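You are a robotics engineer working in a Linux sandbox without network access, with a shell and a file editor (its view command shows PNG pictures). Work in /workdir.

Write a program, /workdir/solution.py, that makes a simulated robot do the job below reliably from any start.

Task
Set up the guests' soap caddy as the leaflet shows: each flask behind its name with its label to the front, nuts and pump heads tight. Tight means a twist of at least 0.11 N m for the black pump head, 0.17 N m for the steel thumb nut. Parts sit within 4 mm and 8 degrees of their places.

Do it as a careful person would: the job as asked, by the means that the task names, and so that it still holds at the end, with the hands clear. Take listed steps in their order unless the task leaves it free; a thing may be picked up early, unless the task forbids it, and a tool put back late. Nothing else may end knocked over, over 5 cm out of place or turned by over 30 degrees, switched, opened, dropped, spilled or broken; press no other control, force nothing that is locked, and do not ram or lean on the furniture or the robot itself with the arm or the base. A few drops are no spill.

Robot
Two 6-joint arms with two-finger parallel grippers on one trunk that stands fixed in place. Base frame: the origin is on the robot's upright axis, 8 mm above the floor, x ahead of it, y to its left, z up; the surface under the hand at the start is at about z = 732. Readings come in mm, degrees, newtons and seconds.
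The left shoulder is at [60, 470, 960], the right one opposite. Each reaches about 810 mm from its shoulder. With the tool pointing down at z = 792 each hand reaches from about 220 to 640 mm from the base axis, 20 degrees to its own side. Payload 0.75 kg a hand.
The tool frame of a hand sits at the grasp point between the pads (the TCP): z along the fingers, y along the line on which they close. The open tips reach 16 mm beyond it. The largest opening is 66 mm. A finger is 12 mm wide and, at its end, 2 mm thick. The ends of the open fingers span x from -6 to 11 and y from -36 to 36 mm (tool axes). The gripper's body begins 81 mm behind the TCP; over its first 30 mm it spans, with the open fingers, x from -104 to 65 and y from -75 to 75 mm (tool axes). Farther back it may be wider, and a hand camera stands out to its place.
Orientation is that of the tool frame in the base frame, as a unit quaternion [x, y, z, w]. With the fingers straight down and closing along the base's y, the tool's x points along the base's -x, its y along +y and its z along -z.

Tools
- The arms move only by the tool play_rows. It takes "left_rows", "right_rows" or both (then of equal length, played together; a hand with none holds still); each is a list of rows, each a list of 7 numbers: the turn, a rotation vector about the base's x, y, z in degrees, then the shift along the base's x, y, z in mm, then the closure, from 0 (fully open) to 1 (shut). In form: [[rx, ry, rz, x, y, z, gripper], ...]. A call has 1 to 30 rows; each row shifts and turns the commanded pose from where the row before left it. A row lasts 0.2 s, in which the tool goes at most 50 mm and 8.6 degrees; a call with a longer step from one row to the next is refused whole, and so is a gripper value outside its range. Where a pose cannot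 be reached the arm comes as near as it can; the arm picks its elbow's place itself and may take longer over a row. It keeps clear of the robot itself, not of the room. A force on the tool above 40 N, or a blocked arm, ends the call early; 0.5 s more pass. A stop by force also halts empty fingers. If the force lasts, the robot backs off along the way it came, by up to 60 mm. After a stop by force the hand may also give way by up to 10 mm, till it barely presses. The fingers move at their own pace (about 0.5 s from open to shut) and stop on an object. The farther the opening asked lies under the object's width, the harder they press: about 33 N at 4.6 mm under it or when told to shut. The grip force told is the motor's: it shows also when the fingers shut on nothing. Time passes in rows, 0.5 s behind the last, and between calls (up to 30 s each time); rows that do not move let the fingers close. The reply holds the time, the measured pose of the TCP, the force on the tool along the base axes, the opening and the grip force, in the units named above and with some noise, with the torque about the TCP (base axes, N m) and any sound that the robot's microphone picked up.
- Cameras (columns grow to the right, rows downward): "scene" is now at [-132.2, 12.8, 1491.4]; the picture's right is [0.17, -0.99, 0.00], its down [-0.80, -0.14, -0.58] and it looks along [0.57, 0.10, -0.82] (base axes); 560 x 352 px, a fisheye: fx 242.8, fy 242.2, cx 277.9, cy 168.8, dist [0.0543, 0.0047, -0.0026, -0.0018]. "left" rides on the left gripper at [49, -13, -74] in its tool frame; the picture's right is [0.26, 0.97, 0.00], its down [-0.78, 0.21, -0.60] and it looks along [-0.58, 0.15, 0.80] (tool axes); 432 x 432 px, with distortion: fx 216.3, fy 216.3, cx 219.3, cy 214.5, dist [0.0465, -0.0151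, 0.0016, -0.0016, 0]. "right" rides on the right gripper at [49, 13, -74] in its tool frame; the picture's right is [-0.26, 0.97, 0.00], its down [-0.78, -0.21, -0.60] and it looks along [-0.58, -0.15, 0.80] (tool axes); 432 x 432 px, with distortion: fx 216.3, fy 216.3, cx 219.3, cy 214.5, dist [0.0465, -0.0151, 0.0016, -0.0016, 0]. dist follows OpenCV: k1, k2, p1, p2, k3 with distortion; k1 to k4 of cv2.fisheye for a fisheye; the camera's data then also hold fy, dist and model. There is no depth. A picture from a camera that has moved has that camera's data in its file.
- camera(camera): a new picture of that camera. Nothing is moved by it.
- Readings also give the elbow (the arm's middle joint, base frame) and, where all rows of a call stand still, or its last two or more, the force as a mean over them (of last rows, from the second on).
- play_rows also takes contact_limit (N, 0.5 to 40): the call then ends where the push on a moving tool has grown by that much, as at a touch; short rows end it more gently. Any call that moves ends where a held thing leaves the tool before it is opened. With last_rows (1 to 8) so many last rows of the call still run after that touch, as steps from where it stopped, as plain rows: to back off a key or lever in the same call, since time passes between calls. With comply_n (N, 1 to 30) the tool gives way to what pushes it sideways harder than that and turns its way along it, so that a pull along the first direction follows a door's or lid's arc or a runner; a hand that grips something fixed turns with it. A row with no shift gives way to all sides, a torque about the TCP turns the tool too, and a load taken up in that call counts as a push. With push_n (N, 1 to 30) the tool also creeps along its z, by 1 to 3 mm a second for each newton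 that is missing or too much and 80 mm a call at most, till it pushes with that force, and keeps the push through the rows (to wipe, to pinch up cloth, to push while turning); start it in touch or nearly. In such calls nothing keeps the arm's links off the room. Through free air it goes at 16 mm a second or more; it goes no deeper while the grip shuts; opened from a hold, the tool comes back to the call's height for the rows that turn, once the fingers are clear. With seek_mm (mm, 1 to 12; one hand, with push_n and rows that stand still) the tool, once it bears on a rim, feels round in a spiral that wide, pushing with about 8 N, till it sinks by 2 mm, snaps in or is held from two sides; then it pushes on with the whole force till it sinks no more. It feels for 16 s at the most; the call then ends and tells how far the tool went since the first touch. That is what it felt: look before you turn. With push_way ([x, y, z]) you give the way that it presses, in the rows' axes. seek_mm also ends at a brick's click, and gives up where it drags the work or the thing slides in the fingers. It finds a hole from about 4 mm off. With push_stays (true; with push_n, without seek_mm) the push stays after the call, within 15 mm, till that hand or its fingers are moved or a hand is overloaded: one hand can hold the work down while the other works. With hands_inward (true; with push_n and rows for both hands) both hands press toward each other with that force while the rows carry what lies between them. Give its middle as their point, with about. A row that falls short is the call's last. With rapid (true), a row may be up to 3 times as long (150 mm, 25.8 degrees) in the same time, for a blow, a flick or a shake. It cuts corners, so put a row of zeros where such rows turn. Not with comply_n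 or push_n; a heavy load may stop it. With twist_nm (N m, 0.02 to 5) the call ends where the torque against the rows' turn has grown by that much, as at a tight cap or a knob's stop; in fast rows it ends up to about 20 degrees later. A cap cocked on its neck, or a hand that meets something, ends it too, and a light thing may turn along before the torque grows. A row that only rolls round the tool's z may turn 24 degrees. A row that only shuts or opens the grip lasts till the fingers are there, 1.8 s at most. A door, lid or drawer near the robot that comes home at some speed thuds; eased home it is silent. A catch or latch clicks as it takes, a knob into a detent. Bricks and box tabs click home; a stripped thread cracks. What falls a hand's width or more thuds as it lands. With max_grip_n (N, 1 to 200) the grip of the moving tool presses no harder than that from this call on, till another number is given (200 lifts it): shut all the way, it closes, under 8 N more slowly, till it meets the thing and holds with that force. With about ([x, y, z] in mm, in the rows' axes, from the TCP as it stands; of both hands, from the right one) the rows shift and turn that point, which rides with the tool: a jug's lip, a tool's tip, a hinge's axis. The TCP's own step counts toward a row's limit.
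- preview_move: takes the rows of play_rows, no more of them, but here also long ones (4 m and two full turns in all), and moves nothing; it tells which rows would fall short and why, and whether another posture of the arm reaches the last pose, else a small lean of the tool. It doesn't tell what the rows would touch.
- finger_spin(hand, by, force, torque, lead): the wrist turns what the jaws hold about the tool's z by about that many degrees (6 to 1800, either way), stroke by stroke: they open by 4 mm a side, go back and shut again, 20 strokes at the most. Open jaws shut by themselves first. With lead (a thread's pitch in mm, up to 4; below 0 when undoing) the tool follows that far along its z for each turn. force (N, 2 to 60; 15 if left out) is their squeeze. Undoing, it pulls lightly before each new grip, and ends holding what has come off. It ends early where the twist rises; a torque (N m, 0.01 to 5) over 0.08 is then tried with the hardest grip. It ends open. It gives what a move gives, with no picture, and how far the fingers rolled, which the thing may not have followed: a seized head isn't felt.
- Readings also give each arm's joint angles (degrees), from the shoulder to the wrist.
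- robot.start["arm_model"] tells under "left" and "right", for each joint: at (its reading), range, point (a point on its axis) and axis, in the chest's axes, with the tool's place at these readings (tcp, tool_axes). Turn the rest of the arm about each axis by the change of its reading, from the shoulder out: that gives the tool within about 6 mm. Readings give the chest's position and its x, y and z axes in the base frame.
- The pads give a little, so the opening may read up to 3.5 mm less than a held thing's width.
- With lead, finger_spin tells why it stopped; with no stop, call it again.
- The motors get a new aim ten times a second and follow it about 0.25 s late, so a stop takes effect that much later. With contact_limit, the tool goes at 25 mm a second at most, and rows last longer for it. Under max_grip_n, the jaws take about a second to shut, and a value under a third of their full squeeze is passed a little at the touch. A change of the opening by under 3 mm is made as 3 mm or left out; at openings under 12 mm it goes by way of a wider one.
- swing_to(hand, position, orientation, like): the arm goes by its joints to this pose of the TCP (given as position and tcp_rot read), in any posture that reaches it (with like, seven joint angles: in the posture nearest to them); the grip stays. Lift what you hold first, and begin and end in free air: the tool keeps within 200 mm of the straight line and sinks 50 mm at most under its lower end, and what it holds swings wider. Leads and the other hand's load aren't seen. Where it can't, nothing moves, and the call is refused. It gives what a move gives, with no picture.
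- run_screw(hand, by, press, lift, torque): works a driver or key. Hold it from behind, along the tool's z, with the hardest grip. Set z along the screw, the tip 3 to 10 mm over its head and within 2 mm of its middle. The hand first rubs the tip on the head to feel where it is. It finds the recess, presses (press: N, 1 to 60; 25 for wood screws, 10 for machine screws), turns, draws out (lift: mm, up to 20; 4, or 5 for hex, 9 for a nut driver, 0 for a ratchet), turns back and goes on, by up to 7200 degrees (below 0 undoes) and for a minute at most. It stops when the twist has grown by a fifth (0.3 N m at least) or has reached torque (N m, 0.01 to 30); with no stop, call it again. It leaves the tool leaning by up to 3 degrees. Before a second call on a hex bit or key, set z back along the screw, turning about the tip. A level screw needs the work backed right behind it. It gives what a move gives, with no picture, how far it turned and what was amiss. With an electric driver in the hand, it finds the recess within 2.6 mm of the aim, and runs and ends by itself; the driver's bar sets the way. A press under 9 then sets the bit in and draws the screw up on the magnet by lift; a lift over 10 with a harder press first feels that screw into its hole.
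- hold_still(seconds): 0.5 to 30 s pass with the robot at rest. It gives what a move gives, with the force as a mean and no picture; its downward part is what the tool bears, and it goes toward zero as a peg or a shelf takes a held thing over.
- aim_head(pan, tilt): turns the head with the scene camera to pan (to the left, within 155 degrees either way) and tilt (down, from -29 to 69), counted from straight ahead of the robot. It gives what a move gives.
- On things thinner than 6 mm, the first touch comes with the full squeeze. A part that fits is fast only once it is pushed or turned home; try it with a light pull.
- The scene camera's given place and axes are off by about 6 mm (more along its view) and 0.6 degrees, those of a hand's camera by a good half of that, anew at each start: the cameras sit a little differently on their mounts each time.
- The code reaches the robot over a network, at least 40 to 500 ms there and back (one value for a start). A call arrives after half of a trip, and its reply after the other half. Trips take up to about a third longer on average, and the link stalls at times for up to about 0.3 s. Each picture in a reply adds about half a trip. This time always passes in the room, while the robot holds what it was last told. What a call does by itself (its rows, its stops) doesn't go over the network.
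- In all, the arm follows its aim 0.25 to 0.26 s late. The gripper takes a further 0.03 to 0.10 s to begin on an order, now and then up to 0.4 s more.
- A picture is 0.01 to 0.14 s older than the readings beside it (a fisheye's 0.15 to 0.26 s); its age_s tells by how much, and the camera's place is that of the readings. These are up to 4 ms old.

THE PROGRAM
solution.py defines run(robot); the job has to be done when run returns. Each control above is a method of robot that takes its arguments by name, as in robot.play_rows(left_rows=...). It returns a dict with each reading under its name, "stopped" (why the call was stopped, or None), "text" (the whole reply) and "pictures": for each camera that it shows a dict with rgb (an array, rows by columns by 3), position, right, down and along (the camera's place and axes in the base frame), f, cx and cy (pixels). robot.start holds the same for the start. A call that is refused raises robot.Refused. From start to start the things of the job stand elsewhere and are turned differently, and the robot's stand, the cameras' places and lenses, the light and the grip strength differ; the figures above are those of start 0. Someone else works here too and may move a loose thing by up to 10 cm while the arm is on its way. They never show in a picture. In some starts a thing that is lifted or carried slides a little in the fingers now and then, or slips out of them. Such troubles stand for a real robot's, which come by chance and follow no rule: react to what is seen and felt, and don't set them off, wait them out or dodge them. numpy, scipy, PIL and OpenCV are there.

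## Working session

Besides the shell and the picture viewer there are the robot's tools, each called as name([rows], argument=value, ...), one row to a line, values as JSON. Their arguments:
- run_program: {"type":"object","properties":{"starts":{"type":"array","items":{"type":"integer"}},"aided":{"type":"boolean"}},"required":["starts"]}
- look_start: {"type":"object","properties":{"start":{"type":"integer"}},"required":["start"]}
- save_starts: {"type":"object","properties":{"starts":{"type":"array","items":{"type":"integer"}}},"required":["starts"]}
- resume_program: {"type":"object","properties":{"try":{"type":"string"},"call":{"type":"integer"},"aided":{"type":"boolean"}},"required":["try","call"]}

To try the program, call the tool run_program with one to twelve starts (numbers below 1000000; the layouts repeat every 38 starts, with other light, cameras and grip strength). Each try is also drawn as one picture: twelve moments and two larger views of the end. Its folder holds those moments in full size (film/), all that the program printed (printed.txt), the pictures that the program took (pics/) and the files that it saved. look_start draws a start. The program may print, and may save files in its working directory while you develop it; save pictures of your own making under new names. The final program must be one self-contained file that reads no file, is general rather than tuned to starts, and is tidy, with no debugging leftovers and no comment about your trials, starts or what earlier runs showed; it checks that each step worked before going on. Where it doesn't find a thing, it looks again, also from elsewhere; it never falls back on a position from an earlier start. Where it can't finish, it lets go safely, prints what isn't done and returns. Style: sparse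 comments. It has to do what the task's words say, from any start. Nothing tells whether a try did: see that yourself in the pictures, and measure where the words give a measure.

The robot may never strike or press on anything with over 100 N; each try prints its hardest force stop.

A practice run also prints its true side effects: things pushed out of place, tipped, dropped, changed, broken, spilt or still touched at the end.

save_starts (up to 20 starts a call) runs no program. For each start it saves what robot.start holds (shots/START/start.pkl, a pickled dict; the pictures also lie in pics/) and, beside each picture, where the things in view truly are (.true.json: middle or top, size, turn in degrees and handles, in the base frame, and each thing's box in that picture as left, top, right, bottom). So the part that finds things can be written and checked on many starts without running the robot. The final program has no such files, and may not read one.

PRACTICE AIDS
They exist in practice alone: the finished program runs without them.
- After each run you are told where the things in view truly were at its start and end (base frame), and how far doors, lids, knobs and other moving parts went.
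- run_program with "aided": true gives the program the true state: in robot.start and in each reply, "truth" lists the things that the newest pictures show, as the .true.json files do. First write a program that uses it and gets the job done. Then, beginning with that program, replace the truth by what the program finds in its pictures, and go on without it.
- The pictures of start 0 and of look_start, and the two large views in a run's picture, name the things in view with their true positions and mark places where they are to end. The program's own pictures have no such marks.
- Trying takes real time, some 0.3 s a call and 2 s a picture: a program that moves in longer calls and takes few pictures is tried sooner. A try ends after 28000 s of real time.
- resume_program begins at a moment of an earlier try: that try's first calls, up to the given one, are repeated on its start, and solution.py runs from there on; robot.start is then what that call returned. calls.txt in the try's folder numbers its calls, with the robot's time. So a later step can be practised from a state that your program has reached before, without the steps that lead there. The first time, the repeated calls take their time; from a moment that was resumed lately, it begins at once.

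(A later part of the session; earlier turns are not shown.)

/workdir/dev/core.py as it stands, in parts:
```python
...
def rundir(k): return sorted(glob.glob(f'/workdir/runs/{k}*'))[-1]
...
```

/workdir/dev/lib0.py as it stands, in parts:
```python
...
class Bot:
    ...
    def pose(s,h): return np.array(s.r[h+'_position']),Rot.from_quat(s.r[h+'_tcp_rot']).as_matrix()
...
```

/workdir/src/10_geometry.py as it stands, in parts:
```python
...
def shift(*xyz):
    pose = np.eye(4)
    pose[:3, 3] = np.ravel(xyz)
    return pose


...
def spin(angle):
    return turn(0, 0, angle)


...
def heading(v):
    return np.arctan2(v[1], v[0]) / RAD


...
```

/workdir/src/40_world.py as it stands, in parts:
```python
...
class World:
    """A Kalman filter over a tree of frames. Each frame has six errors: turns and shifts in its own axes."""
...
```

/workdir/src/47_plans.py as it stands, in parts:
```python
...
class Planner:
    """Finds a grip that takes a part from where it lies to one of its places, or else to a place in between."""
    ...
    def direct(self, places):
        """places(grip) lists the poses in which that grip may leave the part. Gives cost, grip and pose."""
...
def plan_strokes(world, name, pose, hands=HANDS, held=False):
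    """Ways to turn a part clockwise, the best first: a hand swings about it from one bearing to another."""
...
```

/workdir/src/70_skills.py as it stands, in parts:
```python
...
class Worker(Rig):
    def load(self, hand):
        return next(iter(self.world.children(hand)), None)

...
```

```bash
cd /workdir; cat src/50_arms.py src/70_skills.py
```

```text
# ---------------------------------------------------------------- moving an arm

def blend(start, end, share):
    return nudged(start, share * step_between(start, end))


def lead_for(hand, joints, way):
    """How far each joint's command has to lead it, against friction and weight, to move it this way."""
    frames = arm_frames(hand, joints)
    load = (frames[4][:2, 3] + frames[6][:2, 3]) / 2
    friction = vec(0.14, 0.0025 * norm(load - frames[0][:2, 3]), 0.0013 * norm(load - frames[2][:2, 3]), 0.12, 0.22, 0.12)
    return friction * (np.sign(way) - vec(0, 1.1, 1, 0, 0, 0))


class Arm:
    def __init__(self, rig, hand):
        self.rig, self.world, self.hand = rig, rig.world, hand
        self.lead, self.closure = lead_for(hand, self.joints, 0), 0.0

    @property
    def tool(self):
        return self.world.pose(self.hand)

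    @property
    def opening(self):
        return self.rig.readings[self.hand + "_grip_width"]

    @property
    def joints(self):
        return joints_for(self.hand, self.world.reading[self.hand])

    def joints_at(self, tool):
        return joints_for(self.hand, self.world.reading_for(self.hand, tool))

    def play(self, steps, **options):
        rows = [[*map(float, step), self.closure] for step in steps]
        for first in range(0, len(rows), 30):
            reply = self.rig.call("play_rows", **{self.hand + "_rows": rows[first:first + 30]}, **options)
            if reply["stopped"]:
                self.lead = np.zeros(6)
                return reply["stopped"]
        return None

    def open_to(self, opening, **options):
        self.closure = float(np.clip(1 - opening / FULL_OPENING, 0, 1))
        self.play(np.zeros((3, 6)), **options)

    def drive(self, targets, pace=30.0, care=0.9, touching=False, **options):
        """Moves through joint angles, leading each joint by its friction. Tells why it stopped early."""
        joints, lead, steps = self.joints, self.lead, []
        command = arm_frames(self.hand, joints + lead)[-1]
        for target in targets:
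            change = wrap(target - joints)
            lead = lead + (lead_for(self.hand, target, change) - lead) * care * (np.abs(change) > 0.02)
            joints = joints + change
            previous, command = command, arm_frames(self.hand, joints + lead)[-1]
            step = step_between(previous, command)
            count = int(max(norm(step[3:]) / pace, norm(step[:3]) / min(8, pace / 2))) + 1
            steps += [step / count] * count
        stopped = self.play(steps + [np.zeros(6)] * 2, **options)
        if not stopped:
            short = wrap(joints - self.joints)
            self.lead = lead + short
            if not touching:
                moved = ((change - short) * np.sign(change) > 0.05) & (np.abs(change) > 0.02)
                low, high, moving = (lead_for(self.hand, joints, way) for way in (-1, 1, change))
                self.lead = np.where(moved, moving, np.clip(self.lead, low, high))
        return stopped

    def follow(self, path, **options):
        return self.drive([self.joints_at(tool) for tool in path], **options)

    def trim(self, point, steps, **options):
        """Fine, level moves of a point in the tool's frame, by the joints that have little friction."""
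        weights, joints = vec(0.5, 0.5, 2, 3, 3, 0.1), self.joints
        gain = np.linalg.solve(twists(apply(self.tool, point)), joint_twists(arm_frames(self.hand, joints)))
        solver = np.linalg.pinv(gain * vec(1, 0, 0, 1, 1, 1) * weights[:, None], 1e-4) * weights
        return self.drive([joints + solver @ step for step in steps], **options)

    def wiggle(self, point, radius, yaw):
        angles = np.arange(1, 25) * 30 * RAD
        sizes = np.minimum(np.minimum(angles, angles[-1] - angles) / 3, 1)
        steps = [k * vec(0, 0, yaw * np.sin(1.5 * a), radius * np.cos(a), radius * np.sin(a), 0) for k, a in zip(sizes, angles)]
        return self.trim(point, steps, touching=True)

    def relax(self):
        """Stops pressing."""
        joints = self.joints
        lead = np.clip(self.lead, lead_for(self.hand, joints, -1), lead_for(self.hand, joints, 1))
        lead = (lead + lead_for(self.hand, joints, 0)) / 2
        step, self.lead = step_between(*[arm_frames(self.hand, joints + k)[-1] for k in (self.lead, lead)]), lead
        self.play([step / 3] * 3)

    def settle(self, goal, point=(0, 0, 0), within=0.5, tries=8):
        """Brings a point of the tool's frame over its place at the goal."""
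        for _ in range(tries):
            miss, turned = apply(goal, point) - apply(self.tool, point), step_between(self.tool, goal)[:3]
            if norm(miss) > 3 or norm(turned[:2]) > 1.2:
                stopped = self.follow([goal], care=0.8)
            elif norm(miss[:2]) > within or abs(turned[2]) > within:
                stopped = self.trim(point, [np.r_[turned, miss]], care=0.7)
            else:
                return True
            if stopped:
                break
        return False


class Rig:
    """The robot, its latest readings and what is known of the world."""

    def __init__(self, robot):
        self.robot, self.world, self.readings, self.white = robot, World(), {}, {}
        self.note(robot.start)
        self.arms = {hand: Arm(self, hand) for hand in HANDS}

    def note(self, reply):
        if "left_position" in reply:
            self.readings = reply
            for hand in HANDS:
                turned = Rotation.from_quat(reply[hand + "_tcp_rot"]).as_rotvec(degrees=True)
                self.world.read(hand, shift(reply[hand + "_position"]) @ turn(turned))
        return reply

    def call(self, control, **arguments):
        return self.note(getattr(self.robot, control)(**arguments))

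    def bodies(self, camera, first=None):
        names = sorted(self.world.things(), key=lambda name: name != first)
        bodies = [(SHAPES[name], self.world.pose(name)) for name in names] + [(PLATFORM, np.eye(4))]
        for hand, arm in self.arms.items():
            if hand != camera:
                frames = arm_frames(hand, joints_for(hand, arm.tool))
                bodies += finger_bodies(arm.tool, arm.opening) + [(HAND, arm.tool), (LINK, frames[1]), (LINK, frames[2])]
        return bodies

    def picture(self, camera):
        world, name = self.world, camera + " camera"
        picture = Picture(camera, self.call("camera", camera=camera)["pictures"][camera], self.white.get(camera))
        if camera in HANDS:
            world.read(camera, picture.pose @ inverse(CAMERA_MOUNT[camera]))
            picture.pose = world.pose(name)
            picture.cover(finger_bodies(world.pose(camera), self.arms[camera].opening), 3)
        else:
            world.place(name, picture.pose, (0.6, 0.6, 0.6, 5, 5, 8))
        return picture

    def gauge_camera(self, hand):
        """Finds a hand camera's place on its mount from the fingers in its picture."""
        world, name = self.world, hand + " camera"
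        picture = Picture(hand, self.call("camera", camera=hand)["pictures"][hand])
        picture.pose, tool = world.pose(name), world.pose(hand)
        match = Match(picture, finger_bodies(tool, self.arms[hand].opening), tool, world.doubt(hand, name, tool), 2)
        if match.score > 0.3:
            world.correct(world.relative_gain(hand, name, tool), match.information, match.evidence)
        return match.score > 0.3

    def match(self, picture, name):
        camera, pose = picture.camera + " camera", self.world.pose(name)
        picture.pose = self.world.pose(camera)
        return Match(picture, self.bodies(picture.camera, name), pose, self.world.doubt(name, camera, pose))

    def accept(self, picture, name, match):
        camera = picture.camera + " camera"
        gain = self.world.relative_gain(name, camera, self.world.pose(name))
        self.world.correct(gain, match.information, match.evidence)
        picture.pose = self.world.pose(camera)

    def look(self, camera, names):
        picture, matches = self.picture(camera), {}
        for name in names:
            matches[name] = match = self.match(picture, name)
            if match.score > 0.35 and match.length > 20:
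                self.accept(picture, name, match)
        return picture, matches
# ---------------------------------------------------------------- handling the parts

class Setback(Exception):
    """A step did not work and has to be tried anew."""


def park_pose(hand):
    return shift(270, 440 * SIDE[hand], 1090) @ DOWNWARD


def other(hand):
    return HANDS[hand == "left"]


class Worker(Rig):
    def load(self, hand):
        return next(iter(self.world.children(hand)), None)

    def travel(self, hand, goal):
        world, arm, load = self.world, self.arms[hand], self.load(hand)
        if norm(step_between(arm.tool, goal)) < 25:
            return
        room = Room(world, [load], [arm_points(other(hand), world.pose(other(hand)))])
        bulk = Bulk(arm.opening, apply(world.local[load], CORNERS[load]) if load else None)
        way = route(room, bulk, hand, arm.tool, goal)
        if way is None:
            raise Setback(f"no clear way for the {hand} hand")
        stopped = arm.follow([arm_frames(hand, joints)[-1] for joints in way], pace=25 if load else 35)
        if stopped:
            raise Setback(stopped)

    def park(self, *hands):
        for hand in hands:
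            self.travel(hand, park_pose(hand))

    def watch(self, hand, name, points):
        """Brings a free hand's camera to where it sees most of the points. Tells whether it could."""
        world, middle, views = self.world, np.mean(points, axis=0), []
        room = Room(world, more=[arm_points(other(hand), raised(world.pose(other(hand)), k)) for k in (0, -50)])
        bulk, bodies = Bulk(FULL_OPENING), self.bodies(hand, name)[1:]
        for turned, lean, distance in itertools.product(range(-60, 61, 20), (0, 20, 35, 50, 62), (130, 170, 220, 280)):
            bearing = heading(middle - SHOULDER[hand]) + turned
            tool = shift(middle) @ spin(bearing) @ turn(0, -lean, 0) @ DOWNWARD @ shift(0.2 * distance - 32, 0, -distance)
            cost = strain(joints_for(hand, tool))
            if cost < BLOCKED:
                eye = apply(tool, CAMERA_MOUNT[hand][:3, 3])
                hidden = cast(bodies, eye, unit(points - eye))[0] < norm(points - eye, axis=1) - 10
                views.append((cost + room.crowding(bulk, tool, 25) + 4 * hidden.mean() + distance / 120
                              + abs(lean - 45) / 50 + abs(turned) / 200, tool))
        cost, tool = min(views, key=lambda k: k[0], default=(BLOCKED, None))
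        if cost < 10:
            self.arms[hand].open_to(FULL_OPENING)
            self.travel(hand, tool)
        return cost < 10

    def see(self, camera, name, *others):
        """Takes a picture and fits the thing. Tells whether it is where it was thought; None if it is out of view."""
        _, matches = self.look(camera, [k for k in dict.fromkeys(("caddy", "stand", *others, name)) if k in self.world.local])
        return matches[name].score > 0.35 if matches[name].length > 20 else None

    def pick(self, name, grip):
        world, arm, handling = self.world, self.arms[grip.hand], HANDLING[kind(name)]

        def goal(height):
            return raised(world.pose(name) @ grip.tool, height)

        arm.open_to(handling.width + handling.spare)
        self.travel(grip.hand, within_reach(grip.hand, goal(70 if name in PUMPS else 50)))
        for height in (50 if name in PUMPS else 25, 0):
            world.loosen(name, (0, 0, 0.5, 1, 1, 0))
            if not self.see(grip.hand, name):
                raise Setback(f"the {name} is not where it was")
            arm.settle(goal(height), PAD, within=1.5 if height else 0.8)
        if self.see(grip.hand, name) is False:
            raise Setback(f"the {name} is not between the fingers")
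        arm.settle(goal(0), PAD, within=0.8)
        lift = handling.lift if name in PUMPS or world.parent[name] != "table" else 30
        arm.open_to(0)
        if abs(arm.opening - handling.width) > 5:
            raise Setback(f"the grip missed the {name}")
        miss = apply(inverse(arm.tool) @ goal(0), PAD) - PAD
        world.place(name, shift(miss * vec(1, 0, 1)) @ inverse(grip.tool), np.zeros(6), grip.hand)
        world.loosen(name, (1, 2, 1, 1, 0.3, 1.5), arm.tool @ shift(PAD))
        arm.follow([raised(arm.tool, lift * k / 4) for k in range(1, 5)], pace=12)
        if not self.see(grip.hand, name):
            raise Setback(f"the {name} did not come along")

    def put(self, name, hand, holder, local):
        world, arm, handling = self.world, self.arms[hand], HANDLING[kind(name)]
        entry = 0 if holder in ("table", "rest") else handling.entry

        def goal(height):
            return raised(world.pose(holder) @ local @ inverse(world.local[name]), height)

        def above():
            return world.pose(name, holder)[2, 3] - local[2, 3]

        self.travel(hand, goal(handling.lift + 8 if entry else 30))
        rim = apply(world.pose(holder) @ local, CORNERS[name] * vec(1, 1, 0) + UP * (entry + 4))
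        cameras = [hand] + [other(hand)] * bool(entry and self.watch(other(hand), name, rim))
        world.loosen(name, (0.5, 2, 0.5, 1.5, 0.1, 1.5), arm.tool @ shift(PAD))
        around = [k for k in world.children("caddy") if k != "dish"] if entry else []
        for height in ([handling.lift - 8] * (name in PUMPS) + [entry + 12, entry + 6, entry + 6] if entry else [10]):
            seen = [self.see(camera, name, *around) for camera in cameras]
            if not any(seen):
                raise Setback(f"the {name} is not in the hand as it was")
            arm.settle(goal(height), world.local[name][:3, 3], within=0.45 if height == entry + 6 else 1.2)
        for radius in (0, 1.5, 3):
            if radius:
                arm.wiggle(world.local[name][:3, 3], radius, radius * 40 / CORNERS[name][-1, 0] * (kind(name) not in ("nut", "pump")))
            arm.follow([raised(arm.tool, max(entry - 10, -4) - above())], pace=3, touching=True)
            self.trace("lowered", name, holder, local)
            if above() < max(entry - 5, 2):
                break
        else:
            raise Setback(f"the {name} does not go into its place")
        if above() > 2:
            arm.follow([goal(-4)], pace=6, touching=True)
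            self.trace("down", name, holder, local)

    def let_go(self, name, hand, holder):
        world, arm, handling = self.world, self.arms[hand], HANDLING[kind(name)]
        arm.relax()
        world.attach(name, holder)
        world.loosen(name, (1, 1, 1.5, 1.5, 1.5, 1.5))
        world.loosen("caddy", (0, 0, 0.3, 0.7, 0.7, 0))
        arm.open_to(handling.width + handling.spare)
        arm.follow([within_reach(hand, raised(arm.tool, k)) for k in (25, 60)], pace=15)

    def turn_held(self, name, hand, angle, **options):
        """Turns the gripped part clockwise about its axis. Gives how far the hand went and why it stopped."""
        world, arm = self.world, self.arms[hand]
        start, axis = arm.tool, world.pose(name)[:3, 3]
        path = [shift(axis - UP * (1 + PITCH[kind(name)] * k / 360)) @ spin(-k) @ shift(-axis) @ start
                for k in np.linspace(0, angle, int(angle / 7.6) + 2)[1:]]
        stopped = arm.follow(path, touching=True, **options)
        return wrap(yaw_of(start @ inverse(arm.tool)) - angle / 2) + angle / 2, stopped

    def regrip(self, name, stroke, look):
        world, arm, handling = self.world, self.arms[stroke.hand], stroke.handling

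        def goal(height=0, bearing=stroke.first):
            return hold_at(apply(world.pose(name), UP * (handling.tips + 5)) + UP * (height - 5), bearing, stroke.lean)

        bearing, over = heading(arm.tool[:3, 1]) - 90, CORNERS[name][-1, 2] + 6 - handling.tips
        if name in NUTS and norm(step_between(arm.tool, goal(0, bearing))) < 10:
            middle = (stroke.first + stroke.last) / 2
            bearing = middle + wrap(bearing - middle)
            arm.follow([goal(0, k) for k in np.linspace(bearing, stroke.first, int(abs(stroke.first - bearing) / 7.6) + 2)[1:]])
        else:
            if norm(arm.tool[:3, 3] - goal()[:3, 3]) < 55:
                arm.follow([within_reach(arm.hand, raised(arm.tool, goal(over)[2, 3] - arm.tool[2, 3]))], pace=15)
            self.travel(arm.hand, within_reach(arm.hand, goal(over)))
            self.see(arm.hand, name, "plate")
            arm.settle(goal(over), PAD, within=1.2)
            arm.follow([goal(over / 2), goal()], pace=10)
        if look:
            self.see(arm.hand, name, "plate")
        arm.settle(goal(), PAD, within=1, tries=4)
        arm.open_to(0)
```

```bash
cd /workdir; cat dev/core.py dev/harness.py solution.py; cat runs/021_start34/solution.py; cat dev/p.sh
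```

```text
import glob,sys,os
os.environ.setdefault('OPENBLAS_NUM_THREADS','1')
sys.path.insert(0,'/workdir/dev')
import pickle,time,json
from lib0 import loadshots,scatter,watchdog,extra
for _f in sorted(glob.glob('/workdir/src/*.py')):
    exec(compile(open(_f).read(),_f,'exec'))
np.set_printoptions(suppress=True,linewidth=200,precision=1)
cv2.setNumThreads(1)
def rundir(k): return sorted(glob.glob(f'/workdir/runs/{k}*'))[-1]
def draw(pic,marks=(),size=(432,432),roi=None,gam=0.6,text=''):
    im=(255*(pic.rgb[...,::-1]/255.)**gam).astype(np.uint8).copy()
    m=(pic.free<.5); im[m,0]=np.minimum(im[m,0].astype(int)+25,255)
    H,W=im.shape[:2]; x0,y0,x1,y1=0,0,W,H
    if roi is not None:
        lo,hi=roi.min(0),roi.max(0); c=(lo+hi)/2; asp=size[0]/size[1]; w=min(max(hi[0]-lo[0]+16,(hi[1]-lo[1]+16)*asp),W,H*asp); h=w/asp
        x0=int(np.clip(c[0]-w/2,0,W-w)); y0=int(np.clip(c[1]-h/2,0,H-h)); x1=x0+int(w); y1=y0+int(h)
    sc=np.array(size)/[x1-x0,y1-y0]
    im=cv2.resize(im[y0:y1,x0:x1],size,interpolation=cv2.INTER_CUBIC)
    for px,good in marks:
        for p,g in zip(px,good):
            q=((p-[x0,y0]+.5)*sc-.5)
            cv2.circle(im,(int(q[0]*8),int(q[1]*8)),8 if sc[0]>2.2 else 3,(0,255,0) if g>.3 else (0,0,255),-1,cv2.LINE_AA,3)
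    if not pic.fisheye: im=im[::-1,::-1].copy()
    for i,t in enumerate(text.split('\n')):
        cv2.putText(im,t,(3,14+15*i),0,.45,(0,0,0),3); cv2.putText(im,t,(3,14+15*i),0,.45,(0,255,255),1)
    return im
def montage(ims,nc,fn='/workdir/pics/m.png'):
    ims=list(ims)
    while len(ims)%nc: ims.append(ims[0]*0)
    cv2.imwrite(fn,np.vstack([np.hstack(ims[i:i+nc]) for i in range(0,len(ims),nc)]))
KIND={'black bottle caddy':'caddy','steel drip dish':'dish','silver lock plate':'plate','grey plate rest':'rest','grey drying stand':'stand','teal shampoo flask':'teal flask','pink conditioner flask':'pink flask','orange shower gel flask':'orange flask','steel thumb nut':'nut','black pump head':'pump'}
def tpose(t):
    p=shift(*t['centre'])@spin(t['yaw'])
    return p@shift(0,7,25) if 'pump' in t['name'] else p@shift(0,0,-t['size'][2]/2)
def true_poses(T):
    out={}; n={'nut':list(NUTS),'pump':list(PUMPS)}
    for t in T:
        k=KIND.get(t['name'])
        if k: out[n[k].pop(0) if k in n else k]=tpose(t)
    return out
from core import *
import core
class DevRig(Worker):
    n=0; calls=0; truth=None
    def call(self,control,**k):
        r=super().call(control,**k); self.calls+=1; self.last=r
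        if r.get('truth'): self.truth=r['truth']
        if control!='camera' and (r['stopped'] or extra(r)): print('   [%d]'%self.calls,control,r['stopped'],extra(r))
        return r
    def look(self,camera,names,tag=''):
        t0=time.process_time(); pic,M=super().look(camera,names); w=self.world; out=[]
        for k,m in M.items():
            if not m.length and k!=names[-1]: continue
            s=f'{k[:6]} {m.score:.2f}/{m.length:.0f}/{m.surprise:.1f}'
            c=[tpose(t) for t in self.truth or [] if KIND.get(t['name'],'?') in k]
            if c and k in('caddy',names[-1]):
                e=min((step_between(p,w.pose(k)) for p in c),key=lambda e:norm(e[3:])); s+=f' e{e[2:]}'
            out.append(s)
        print(f'#{self.n} [{self.calls}] {camera} {tag}',' | '.join(out))
        pickle.dump(dict(n=self.n,tag=tag,hand=camera,pic=self.last['pictures'][camera],pose=pic.pose,free=pic.free>.5,truth=self.truth,poses={k:w.pose(k) for k in w.local},
            marks=[(m.outline.pixels,m.agreement) for m in M.values() if m.length]),open('shots.pkl','ab'))
        self.n+=1
        return pic,M
    def st(self,h,tag=''):
        r=self.readings; print(f'  [{self.calls}]',tag,'t',r['time'],h,self.world.pose(h)[:3,3],'F',r[h+'_wrist_force'],'T',r[h+'_torque'],'w',r[h+'_grip_width'],r[h+'_grip_force'])
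    def seed(self,start):
        from lay import layout
        w=self.world; P=true_poses(layout(start%38)); z=P['caddy'][2,3]; w.local['table']=shift(0,0,z)
        for k,p in P.items(): w.place(k,shift(0,0,-z)@p,(.05,.05,2,4,4,.1),'table')
    def refind(self,name):
        w=self.world; self.call('camera',camera='scene')
        c=[tpose(t) for t in self.truth if KIND.get(t['name'],'?') in name]
        c=[p for p in c if all(norm(p[:3,3]-w.pose(k)[:3,3])>12 for k in w.things() if k!=name)]
        if not c: print('lost',name); return False
        w.place(name,inverse(w.pose('table'))@c[0],(.05,.05,2,4,4,1),'table'); print('refound',name,c[0][:3,3]); return True
    def trace(self,tag,name,holder,local):
        w=self.world; h=w.parent[name]; r=self.readings
        print(f'  [{self.calls}] {tag} {name}',step_between(local,w.pose(name,holder)),*([r[h+'_wrist_force'],r[h+'_grip_width']] if h in HANDS else []))
    def checkpoint(self):
        self.call('hold_still',seconds=.5)
        pickle.dump((self.world.__dict__,{h:(a.lead,a.closure) for h,a in self.arms.items()},{k:v for k,v in self.__dict__.items() if k not in('robot','world','arms','readings','last')}),open(f'state_{self.calls}.pkl','wb')); print('CHECKPOINT',self.calls,self.readings['time'])
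    def restore(self,run,call):
        W,A,D=pickle.load(open(rundir(run)+f'/state_{call}.pkl','rb')); self.world.__dict__.update(W); self.__dict__.update(D); self.n=0
        for h,(l,c) in A.items(): self.arms[h].lead,self.arms[h].closure=l,c
    def rel(self):
        self.call('camera',camera='scene'); T=self.truth; C=[tpose(t) for t in T if 'caddy' in t['name'] and 'bottle' in t['name']]
        for t in T if C else []:
            p=apply(inverse(C[0]),t['centre'])
            if abs(p[0])<130 and abs(p[1])<60 and 'bottle' not in t['name']: print('    TRUE',t['name'],p,round(wrap(t['yaw']-yaw_of(C[0]))),t['tilt'])
import sys; sys.path.insert(0,'/workdir/dev')
from harness import *
def run(robot):
    watchdog(900)
    rig=DevRig(robot); w=rig.world; rig.restore('021',258); h='right'; a=rig.arms[h]
    def tr(name):
        rig.call('camera',camera='scene'); p=w.pose(name)[:2,3]; return [(t['centre'],t['yaw'],t['tilt']) for t in rig.truth if norm(p-t['centre'][:2])<15 and 'plate' not in t['name'] or 'bottle' in t['name']]
    for name,loc in((PUMPS[0],shift(0,ROW,144)),):
        C=w.pose('caddy'); S=plan_strokes(w,name,C@loc,[h],True)[0]; print(S)
        T=hold_at((C@loc)[:3,3]+UP*S.handling.tips,S.first,S.lean)
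        c,g,place=Planner(w,name).direct(lambda g:[T@inverse(g.tool)]*(g.hand==h and g.lean==S.lean)); print('==',name,c,g.hand,g.lean)
        rig.pick(name,g); print('held',step_between(inverse(g.tool),w.local[name]),a.opening)
        rig.put(name,h,'caddy',inverse(C)@place); print(tr(name)); rig.checkpoint()
        for i in range(16):
            t,s=rig.turn_held(name,h,S.first-S.last,twist_nm=.08); rig.st(h,'turn'); print(round(t),tr(name))
            if s: break
            a.relax(); w.attach(name,'caddy'); w.loosen(name,(1,1,3,.7,.7,1)); a.open_to(S.handling.width+11)
            S=plan_strokes(w,name,w.pose(name),[h])[0]; print(S[1].width,S.lean,S.first-S.last)
            rig.regrip(name,S,False); w.attach(name,h); rig.see('left',name)
        rig.checkpoint()
        for i in range(10):
            t,s=rig.turn_held(name,h,5); rig.st(h,'more'); print(round(t),tr(name))
        rig.let_go(name,h,'caddy')
import sys; sys.path.insert(0,'/workdir/dev')
from harness import *
def run(robot):
    watchdog(900)
    rig=DevRig(robot); w=rig.world; rig.seed(34)
    for h in HANDS: rig.arms[h].follow([park_pose(h)]); rig.gauge_camera(h)
    rig.call('aim_head',pan=0,tilt=50); rig.look('scene',['caddy',*FLASKS])
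    for h in HANDS:
        for p,y in(((380,300,1060),0),((360,130,1040),-50)):
            rig.travel(h,shift(p[0],p[1]*SIDE[h],p[2])@spin(y*SIDE[h])@DOWNWARD); rig.look(h,['caddy','stand','plate','dish',*FLASKS])
        rig.park(h)
    rig.checkpoint()
    for name,locs in [('dish',[shift(0,-31.1,8)@spin(y) for y in(0,180)])]+[(f,[shift(x,ROW,8)]) for f,x in zip(FLASKS,SLOTS)][::-1]+[('plate',[shift(0,ROW,POST_TOP)@spin(y) for y in(0,180)])]:
        C=w.pose('caddy'); c,g,place=Planner(w,name).direct(lambda g:[C@l for l in locs]); print('==',name,c,g.hand,g.lean)
        rig.pick(name,g); print('held',step_between(inverse(g.tool),w.local[name]),rig.arms[g.hand].opening)
        rig.put(name,g.hand,'caddy',inverse(C)@place); rig.let_go(name,g.hand,'caddy')
        for h in HANDS: rig.see(h,name)
        rig.trace('left',name,'caddy',inverse(C)@place)
        rig.park(other(g.hand),g.hand); rig.rel(); rig.checkpoint()
#!/bin/bash
# p.sh RUN [grep-pattern]
cat $(ls -d /workdir/runs/$1* | tail -1)/printed.txt | sed -E 's/ e\[[^]]*\]//g; s/\| stand [^|]*//; s/\.0([],])/\1/g; s/  +/ /g' | grep -E "${2:-.}" | cut -c1-${3:-170}
```

View /workdir/runs/021_start34/film.png

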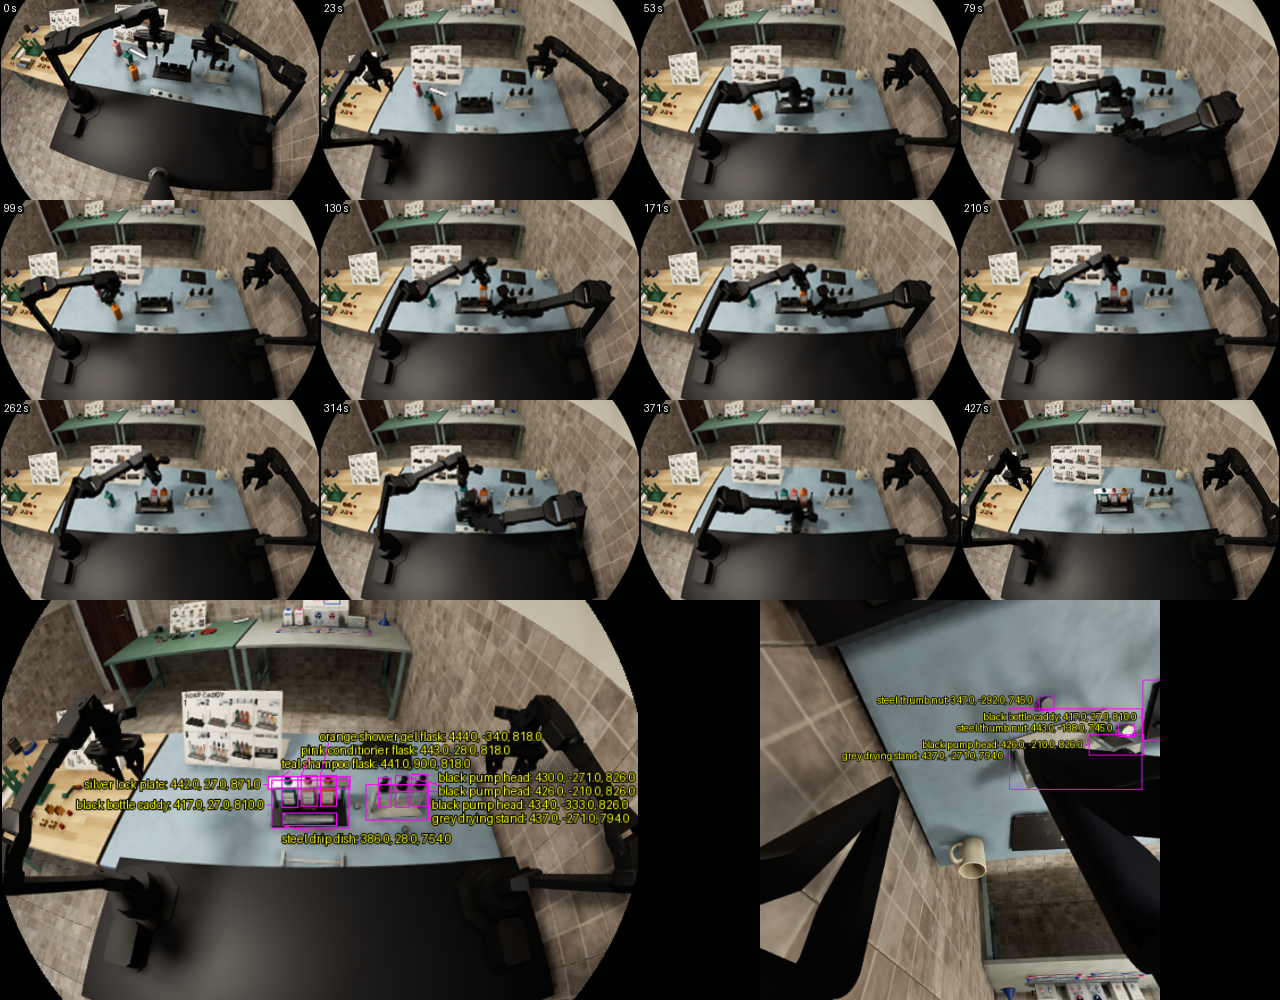

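View /workdir/pics/lay.png

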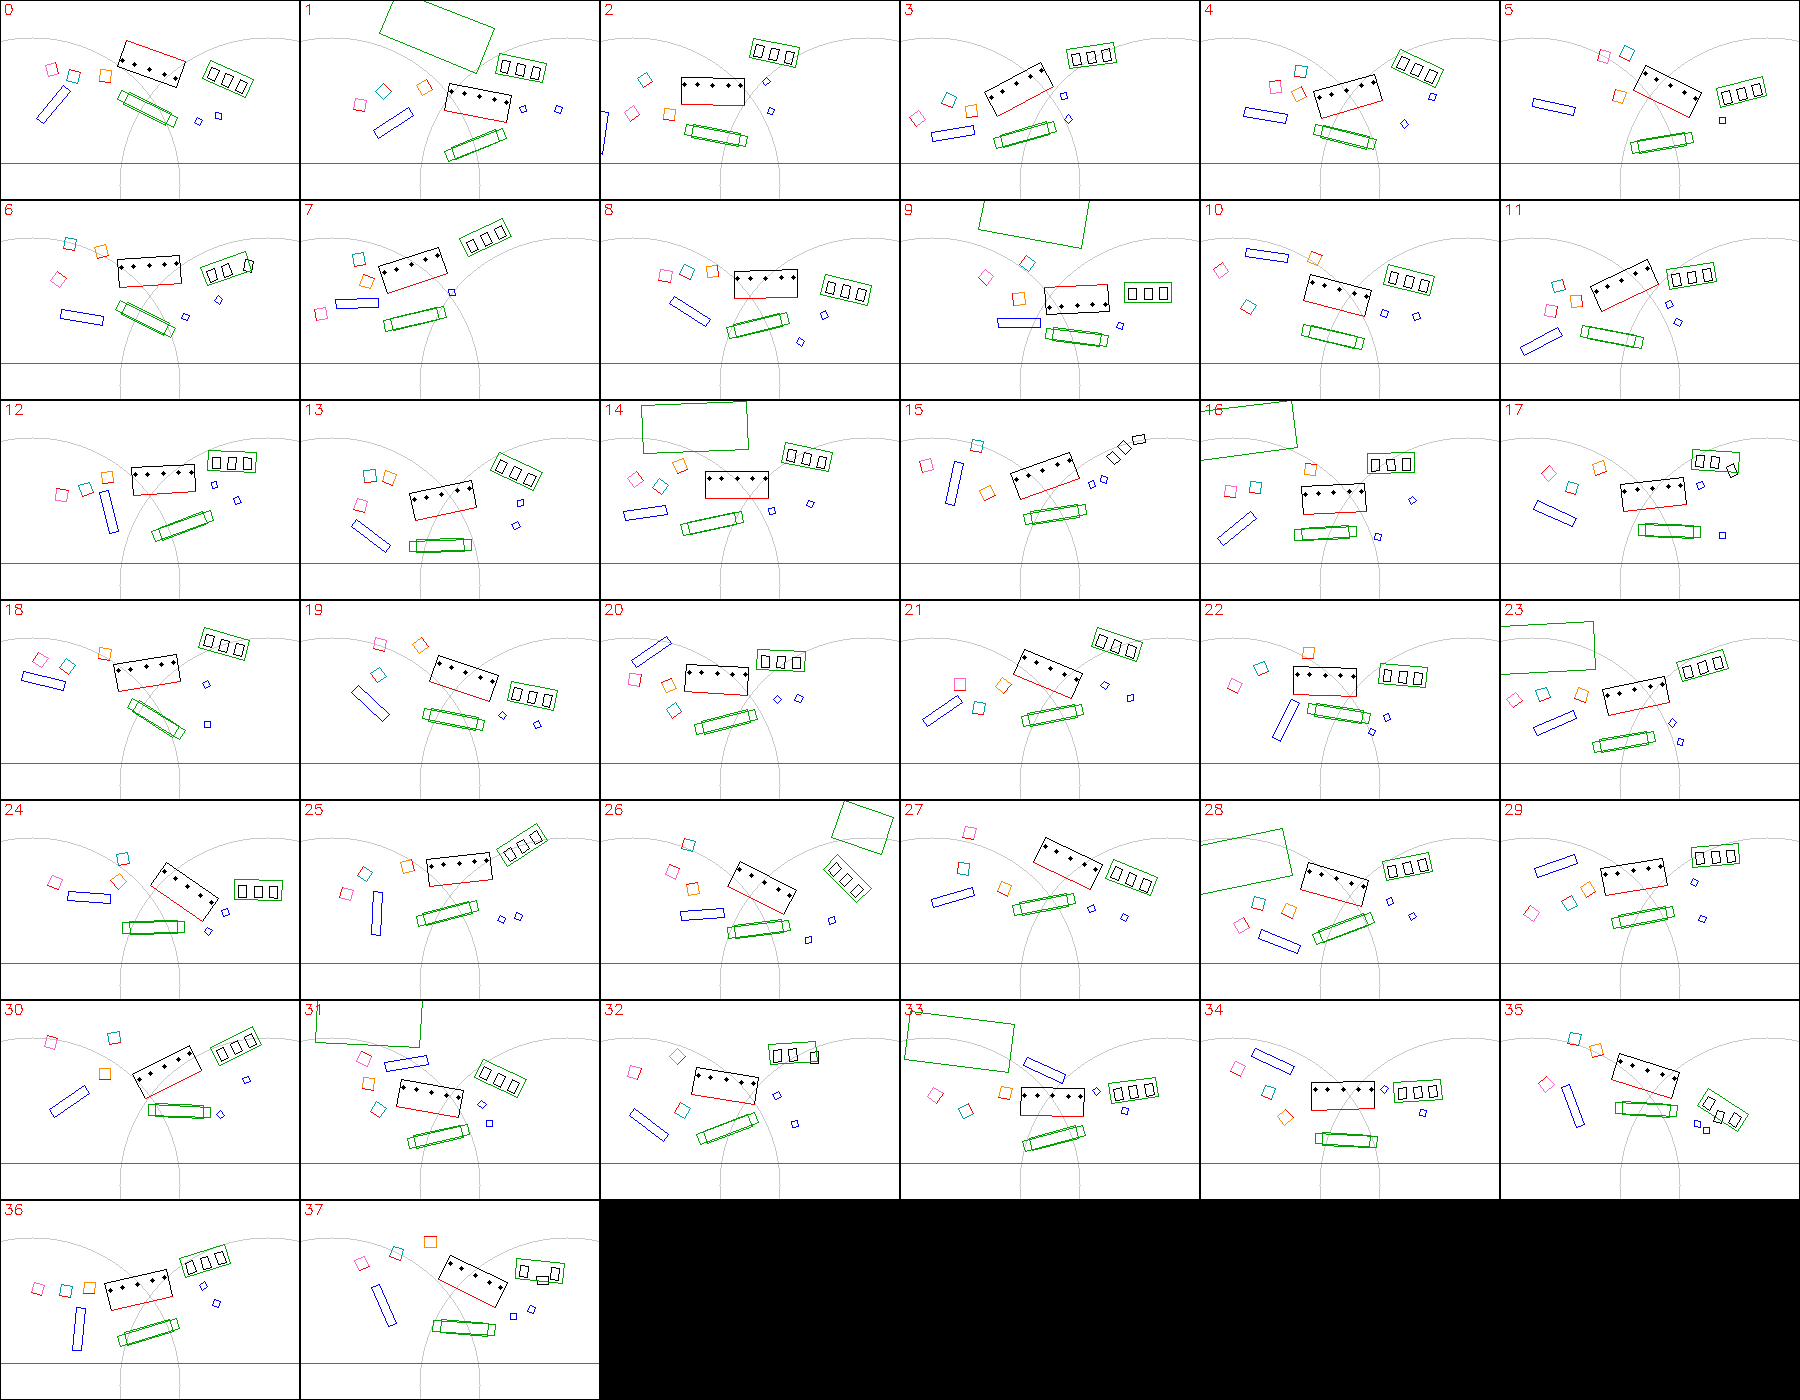

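```bash
cd /workdir; cat dev/t_plan.py dev/lay.py dev/show.py dev/x_nut.py; sed -n 1,103p dev/lib0.py | grep -n "^def "; ls shots | tr '\n' ' '; ls shots/0 shots/0/pics; ls runs
```

```text
from core import *
from lay import layout
def mkworld(s):
    w=World(); P=true_poses([t for t in layout(s) if not t['tilt']]); z=P['caddy'][2,3]; w.local['table']=shift(0,0,z)
    for k,p in P.items(): w.place(k,shift(0,0,-z)@p,(.05,.05,2,4,4,.1),'table')
    return w
if __name__=='__main__':
  for s in eval(sys.argv[1]):
    w=mkworld(s); C=w.pose('caddy'); out=[]; t0=time.time()
    def go(name,locs,tag):
        if name not in w.local: return
        pl=Planner(w,name); places=lambda g:[C@l for l in locs]
        c,g,_=pl.direct(places); t=''
        if c>6:
            stops=free_spots(w,name) if name!='plate' else [(0,w.pose('rest')@shift(0,y,14)) for y in(-16,16)]
            c2,g2,_=pl.by_way_of(stops,places)
            if c2+3<c: c,g,t=c2,g2,'*'
        out.append(f'{tag}{t}:{g.hand[0]}{g.lean}/{c:.0f}' if g else f'{tag}:NONE{len(pl.first)}'); w.place(name,locs[0],np.ones(6),'caddy')
    go('dish',[shift(0,-31.1,8)@spin(y) for y in(0,180)],'D')
    for f,x in list(zip(FLASKS,SLOTS))[::-1]: go(f,[shift(x,ROW,8)],f[0])
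    go('plate',[shift(0,ROW,POST_TOP)@spin(y) for y in(0,180)],'PL')
    for n,x,z in [(NUTS[0],-112,137),(NUTS[1],112,137),(PUMPS[1],0,138),(PUMPS[0],-62,138),(PUMPS[2],62,138)]:
        S=plan_strokes(w,n,apply(C,(x,ROW,z))); 
        out.append(f'{kind(n)[0]}{x}:'+','.join(f'{k.hand[0]}{k.lean}/{k.first-k.last:.0f}' for h in HANDS for k in [k for k in S if k.hand==h][:1])); w.place(n,shift(x,ROW,z),np.ones(6),'caddy')
    print(s,' '.join(out),f'{time.time()-t0:.0f}s',flush=True)
import json,pickle,numpy as np,cv2
def layout(s):
    T={}
    for c in ['scene','left','right']:
        for t in json.load(open(f'/workdir/shots/{s}/pics/000_{c}.true.json'))['things']:
            T[(t['name'],tuple(t['centre']))]=t
    return list(T.values())
if __name__=='__main__':
    print(layout(0)[0]); print(set(t['name'] for s in range(38) for t in layout(s)))
    ims=[]
    k=.25
    f=lambda x,y:(int((600-y)*k),int((800-x)*k))
    for s in range(38):
        im=np.full((200,300,3),255,np.uint8)
        for sg in(-1,1): cv2.circle(im,f(60,470*sg),int(592*k),(200,200,200))
        cv2.line(im,f(145,600),f(145,-600),(100,100,100))
        for t in layout(s):
            n=t['name']; c=t['centre']; a=np.radians(t['yaw']); R=np.array([[np.cos(a),-np.sin(a)],[np.sin(a),np.cos(a)]])
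            P=np.array([[-1,-1],[1,-1],[1,1],[-1,1]])*np.array(t['size'][:2])/2@R.T+c[:2]
            col=(160,160,0) if 'teal' in n else (200,100,255) if 'pink' in n else (0,140,255) if 'orange' in n else (0,0,0) if 'black' in n else (255,0,0) if 'steel' in n else (0,160,0)
            cv2.polylines(im,[np.array([f(*p) for p in P])],True,col)
            if 'flask' in n or 'bottle' in n: cv2.line(im,f(*P[0]),f(*P[1]),(0,0,255),1)
            if 'bottle' in n:
                for x in(-112,-62,0,62,112): cv2.circle(im,f(*(R@[x,25]+c[:2])),2,(0,0,0),-1)
        cv2.putText(im,str(s),(3,14),0,.5,(0,0,255)); cv2.rectangle(im,(0,0),(299,199),(0,0,0)); ims.append(im)
    ims+=[ims[0]*0]*4
    cv2.imwrite('/workdir/pics/lay.png',np.vstack([np.hstack(ims[i:i+6]) for i in range(0,42,6)]))
from core import *
S=loadshots(rundir(sys.argv[1])+'/shots.pkl'); idx=eval(sys.argv[2]); sz=int(sys.argv[3]) if len(sys.argv)>3 else 432; nc=int(sys.argv[4]) if len(sys.argv)>4 else 4; opt=sys.argv[5] if len(sys.argv)>5 else ''
ims=[]
for i in idx:
    if i>=len(S): break
    s=S[i]; p=Picture(s['hand'],s['pic']); p.free=s['free']*1.
    roi=np.concatenate([m[0] for m in s['marks']]) if 'z' in opt and s['marks'] else np.array([[130,110],[310,290]]) if 'c' in opt else None
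    ims.append(draw(p,[] if 'n' in opt else s['marks'],(sz,sz),roi,text=f"{s['n']} {s['tag']}"))
montage(ims,nc); print(len(S))
import sys; sys.path.insert(0,'/workdir/dev')
from harness import *
def run(robot):
    watchdog(900)
    rig=DevRig(robot); w=rig.world; rig.seed(34)
    od=Arm.drive
    def drive(self,targets,**k):
        r=od(self,targets,**k); e=step_between(arm_frames(self.hand,targets[-1])[-1],w.reading[self.hand])
        print(f'    [{rig.calls}] miss',e,'lead',self.lead.round(2).tolist()); return r
    for h in HANDS: rig.arms[h].follow([shift(300,350*SIDE[h],1080)@DOWNWARD]); rig.gauge_camera(h)
    l=rig.arms['left']; l.follow([shift(380,150,1030)@DOWNWARD]); rig.look('left',['caddy','plate',*FLASKS])
    l.follow([shift(380,90,950)@spin(-70)@turn(0,-50,0)@DOWNWARD])
    h='right'; a=rig.arms[h]
    a.follow([shift(380,-170,1030)@DOWNWARD]); rig.look(h,['caddy','plate','stand',*PUMPS,*NUTS])
    nut=min(NUTS,key=lambda n:w.pose(n)[0,3])
    at=lambda n,p,yaw=45:shift(apply(w.pose(n),p))@spin(yaw)@DOWNWARD
    Y=175
    a.follow([at(nut,(0,0,270),90),at(nut,(0,0,270),Y),at(nut,(0,0,110),Y)]); rig.look(h,['caddy','stand',nut])
    a.open_to(45)
    if a.follow([at(nut,(0,0,50),Y)],pace=10): return
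    if rig.look(h,['stand',nut])[1][nut].score<.3:
        a.follow([raised(a.tool,200)]); a.follow([shift(300,-420,1050)@spin(Y)@DOWNWARD]); rig.refind(nut)
        a.follow([at(nut,(0,0,270),Y),at(nut,(0,0,110),Y)]); rig.look(h,['stand',nut]); a.follow([at(nut,(0,0,50),Y)],pace=10); rig.look(h,['stand',nut])
    a.settle(at(nut,(0,0,35),Y)); a.settle(at(nut,(0,0,20),Y)); rig.look(h,['stand',nut]); rig.st(h)
    a.open_to(0); rig.st(h,'shut'); w.loosen(nut,(1,1,1,2,2,.5)); w.attach(nut,h); print(w.local[nut][:3,3])
    a.follow([raised(a.tool,60)]); rig.look(h,[nut]); print(w.local[nut][:3,3],w.local[nut][:3,2]*57)
    a.follow([raised(a.tool,160)])
    def over(z):
        g=at('caddy',(112,ROW,z)); return shift(apply(w.pose('caddy'),(112,ROW,z))-apply(g,w.local[nut][:3,3]))@g
    a.follow([over(200)]); rig.look(h,['caddy',nut])
    a.follow([over(170)]); rig.look(h,['caddy',nut]); rig.look('left',['caddy'])
    a.settle(over(160),w.local[nut][:3,3]); rig.look(h,['caddy',nut])
    a.settle(over(151),w.local[nut][:3,3],.4); rig.look(h,['caddy',nut]); rig.look('left',['caddy'])
    for z in(147,144,141,138):
        a.follow([over(z)],care=.8,touching=True); rig.st(h); print(w.pose(nut,'caddy')[:3,3])
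    rig.look(h,['caddy',nut]); rig.look('left',['caddy'])
    for i in range(4):
        r=rig.call('finger_spin',hand=h,by=360,force=20,torque=.25,lead=1.25); rig.st(h,'spin'); print(w.pose(nut,'caddy')[:3,3],a.joints); rig.look(h,['caddy']); print([t for t in rig.truth if 'nut' in t['name'] and t['centre'][2]>800]); rig.look('left',['caddy'])
        if r['stopped']: break
    a.open_to(60); a.follow([raised(a.tool,80)]); rig.look(h,['caddy']); rig.look('left',['caddy'])
5:def Rz(a): return Rot.from_euler('z',a,degrees=True).as_matrix()
6:def Ry(a): return Rot.from_euler('y',a,degrees=True).as_matrix()
7:def Rx(a): return Rot.from_euler('x',a,degrees=True).as_matrix()
8:def rv(R): return Rot.from_matrix(R).as_rotvec(degrees=True)
9:def Rv(v): return Rot.from_rotvec(v,degrees=True).as_matrix()
10:def A(*x): return np.array(x,float)
13:def ik(h,p,R):
23:def okq(q): return q is not None and -104<q[1]<70 and q[5]<125 and abs(q[6])<173 and abs(q[4])<173
70:def extra(r): return [l for l in r['text'].split('\n') if not l.startswith(STD)]
71:def loadshots(path):
77:def fk(h,q,jac=False):
85:def scatter(panels,fn,nc=3,W=420,H=300):
98:def watchdog(seconds):
0 1 10 11 12 13 14 15 16 17 18 19 2 20 21 22 23 24 25 26 27 28 29 3 30 31 32 33 34 35 36 37 38 39 4 5 6 7 8 9 shots/0:
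pics
start.pkl

shots/0/pics:
000_left.json
000_left.png
000_left.true.json
000_right.json
000_right.png
000_right.true.json
000_scene.json
000_scene.png
000_scene.true.json
003_start6
004_start1
005_start1
006_start0
006_start18
006_start5
007_start35
008_start12
008_start13
008_start17
008_start33
008_start9
009_start34
010_start34
011_start34
012_start34
013_start34
014_start12
014_start13
014_start34
015_start34
016_start34
017_start34
018_start13
018_start34
019_start34
020_start13
021_start34
022_start34
```

```bash
cd /workdir; cat > dev/t_p.py <<'E'
from core import *
W,A,D=pickle.load(open(rundir('021')+'/state_258.pkl','rb')); w=World(); w.__dict__.update(W)
C=w.pose('caddy')
for x in SLOTS:
  loc=shift(x,ROW,144)
  for name in PUMPS[:1]:
    t=time.time(); pl=Planner(w,name); print(len(pl.first),sorted(set((g.hand,g.lean) for c,g in pl.first)))
    c,g,place=pl.direct(lambda g:[C@loc@spin(y) for y in range(0,360,15)]); print(x,name,c,g and (g.hand,g.lean,heading((place@g.tool)[:3,1])-90),time.time()-t)
    seen=set()
    for S in plan_strokes(w,name,C@loc):
        k=(S.hand,S.handling.width,S.lean)
        if k not in seen: seen.add(k); print('   ',k,round(S.first),round(S.last))
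E
timeout 300 python dev/t_p.py
```

```text
71 [('right', -38), ('right', -30), ('right', -20), ('right', -10), ('right', 0), ('right', 10), ('right', 20), ('right', 30), ('right', 38), ('right', 45), ('right', 50)]
-62 first pump 1.265625 ('right', 45, np.float64(46.184338104426786)) 0.12793660163879395
    ('left', 31.5, 0) 38 -195
    ('left', 21, 0) 30 -195
    ('left', 31.5, 10) 30 -195
    ('left', 21, 10) 30 -187
    ('left', 31.5, 20) 30 -165
    ('left', 21, 20) 30 -150
    ('left', 31.5, 30) 30 -150
    ('left', 21, 30) 30 -142
    ('left', 31.5, 38) 30 -150
    ('left', 21, 38) 38 -142
    ('left', 21, 45) 30 -37
    ('left', 31.5, 45) 30 -30
    ('left', 21, 50) 30 -30
    ('left', 31.5, 50) 30 -22
    ('right', 31.5, 45) 33 11
    ('right', 31.5, 50) 33 11
    ('right', 21, 50) 26 11
    ('right', 31.5, 38) 33 26
    ('right', 21, 38) 33 26
    ('right', 21, 45) 26 18
71 [('right', -38), ('right', -30), ('right', -20), ('right', -10), ('right', 0), ('right', 10), ('right', 20), ('right', 30), ('right', 38), ('right', 45), ('right', 50)]
0 first pump 0.5625 ('right', 30, np.float64(46.184338104426786)) 0.09308981895446777
    ('left', 31.5, 10) 18 -117
    ('left', 31.5, 20) 26 -124
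    ('left', 31.5, 30) 33 -132
    ('left', 21, 20) 18 -117
    ('left', 21, 30) 26 -124
    ('left', 31.5, 38) 33 -132
    ('left', 21, 38) 26 -124
    ('left', 21, 10) -4 -94
    ('left', 21, 45) 26 -124
    ('left', 31.5, 45) 33 -34
    ('left', 31.5, 50) 33 -34
    ('left', 21, 50) 26 -34
    ('right', 31.5, 38) 30 -8
    ('right', 21, 38) 37 0
    ('right', 31.5, 50) 30 -15
    ('right', 31.5, 30) 30 0
    ('right', 21, 30) 37 7
    ('right', 31.5, 45) 30 -8
    ('right', 21, 45) 30 -8
    ('right', 21, 50) 30 -8
    ('right', 31.5, 20) 30 15
71 [('right', -38), ('right', -30), ('right', -20), ('right', -10), ('right', 0), ('right', 10), ('right', 20), ('right', 30), ('right', 38), ('right', 45), ('right', 50)]
62 first pump 0.25 ('right', 20, np.float64(16.18428769384137)) 0.09177947044372559
    ('right', 31.5, 30) 131 -34
    ('right', 31.5, 38) 131 -34
    ('left', 31.5, 30) 0 -105
    ('left', 31.5, 38) 7 -113
    ('left', 21, 38) 0 -105
    ('left', 31.5, 45) 7 -113
    ('left', 21, 45) 7 -113
    ('left', 21, 30) -8 -98
    ('left', 21, 50) 7 -113
    ('right', 31.5, 10) 34 -26
    ('left', 31.5, 20) -23 -83
    ('right', 31.5, 20) 34 -26
    ('right', 21, 20) 34 -19
    ('right', 21, 30) 34 -26
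    ('right', 21, 38) 34 -26
    ('right', 31.5, 45) 34 -34
    ('right', 21, 10) 34 -4
    ('right', 31.5, 50) 34 -34
    ('right', 21, 50) 26 -34
    ('right', 21, 45) 26 -26
    ('left', 31.5, 50) 7 -38
```

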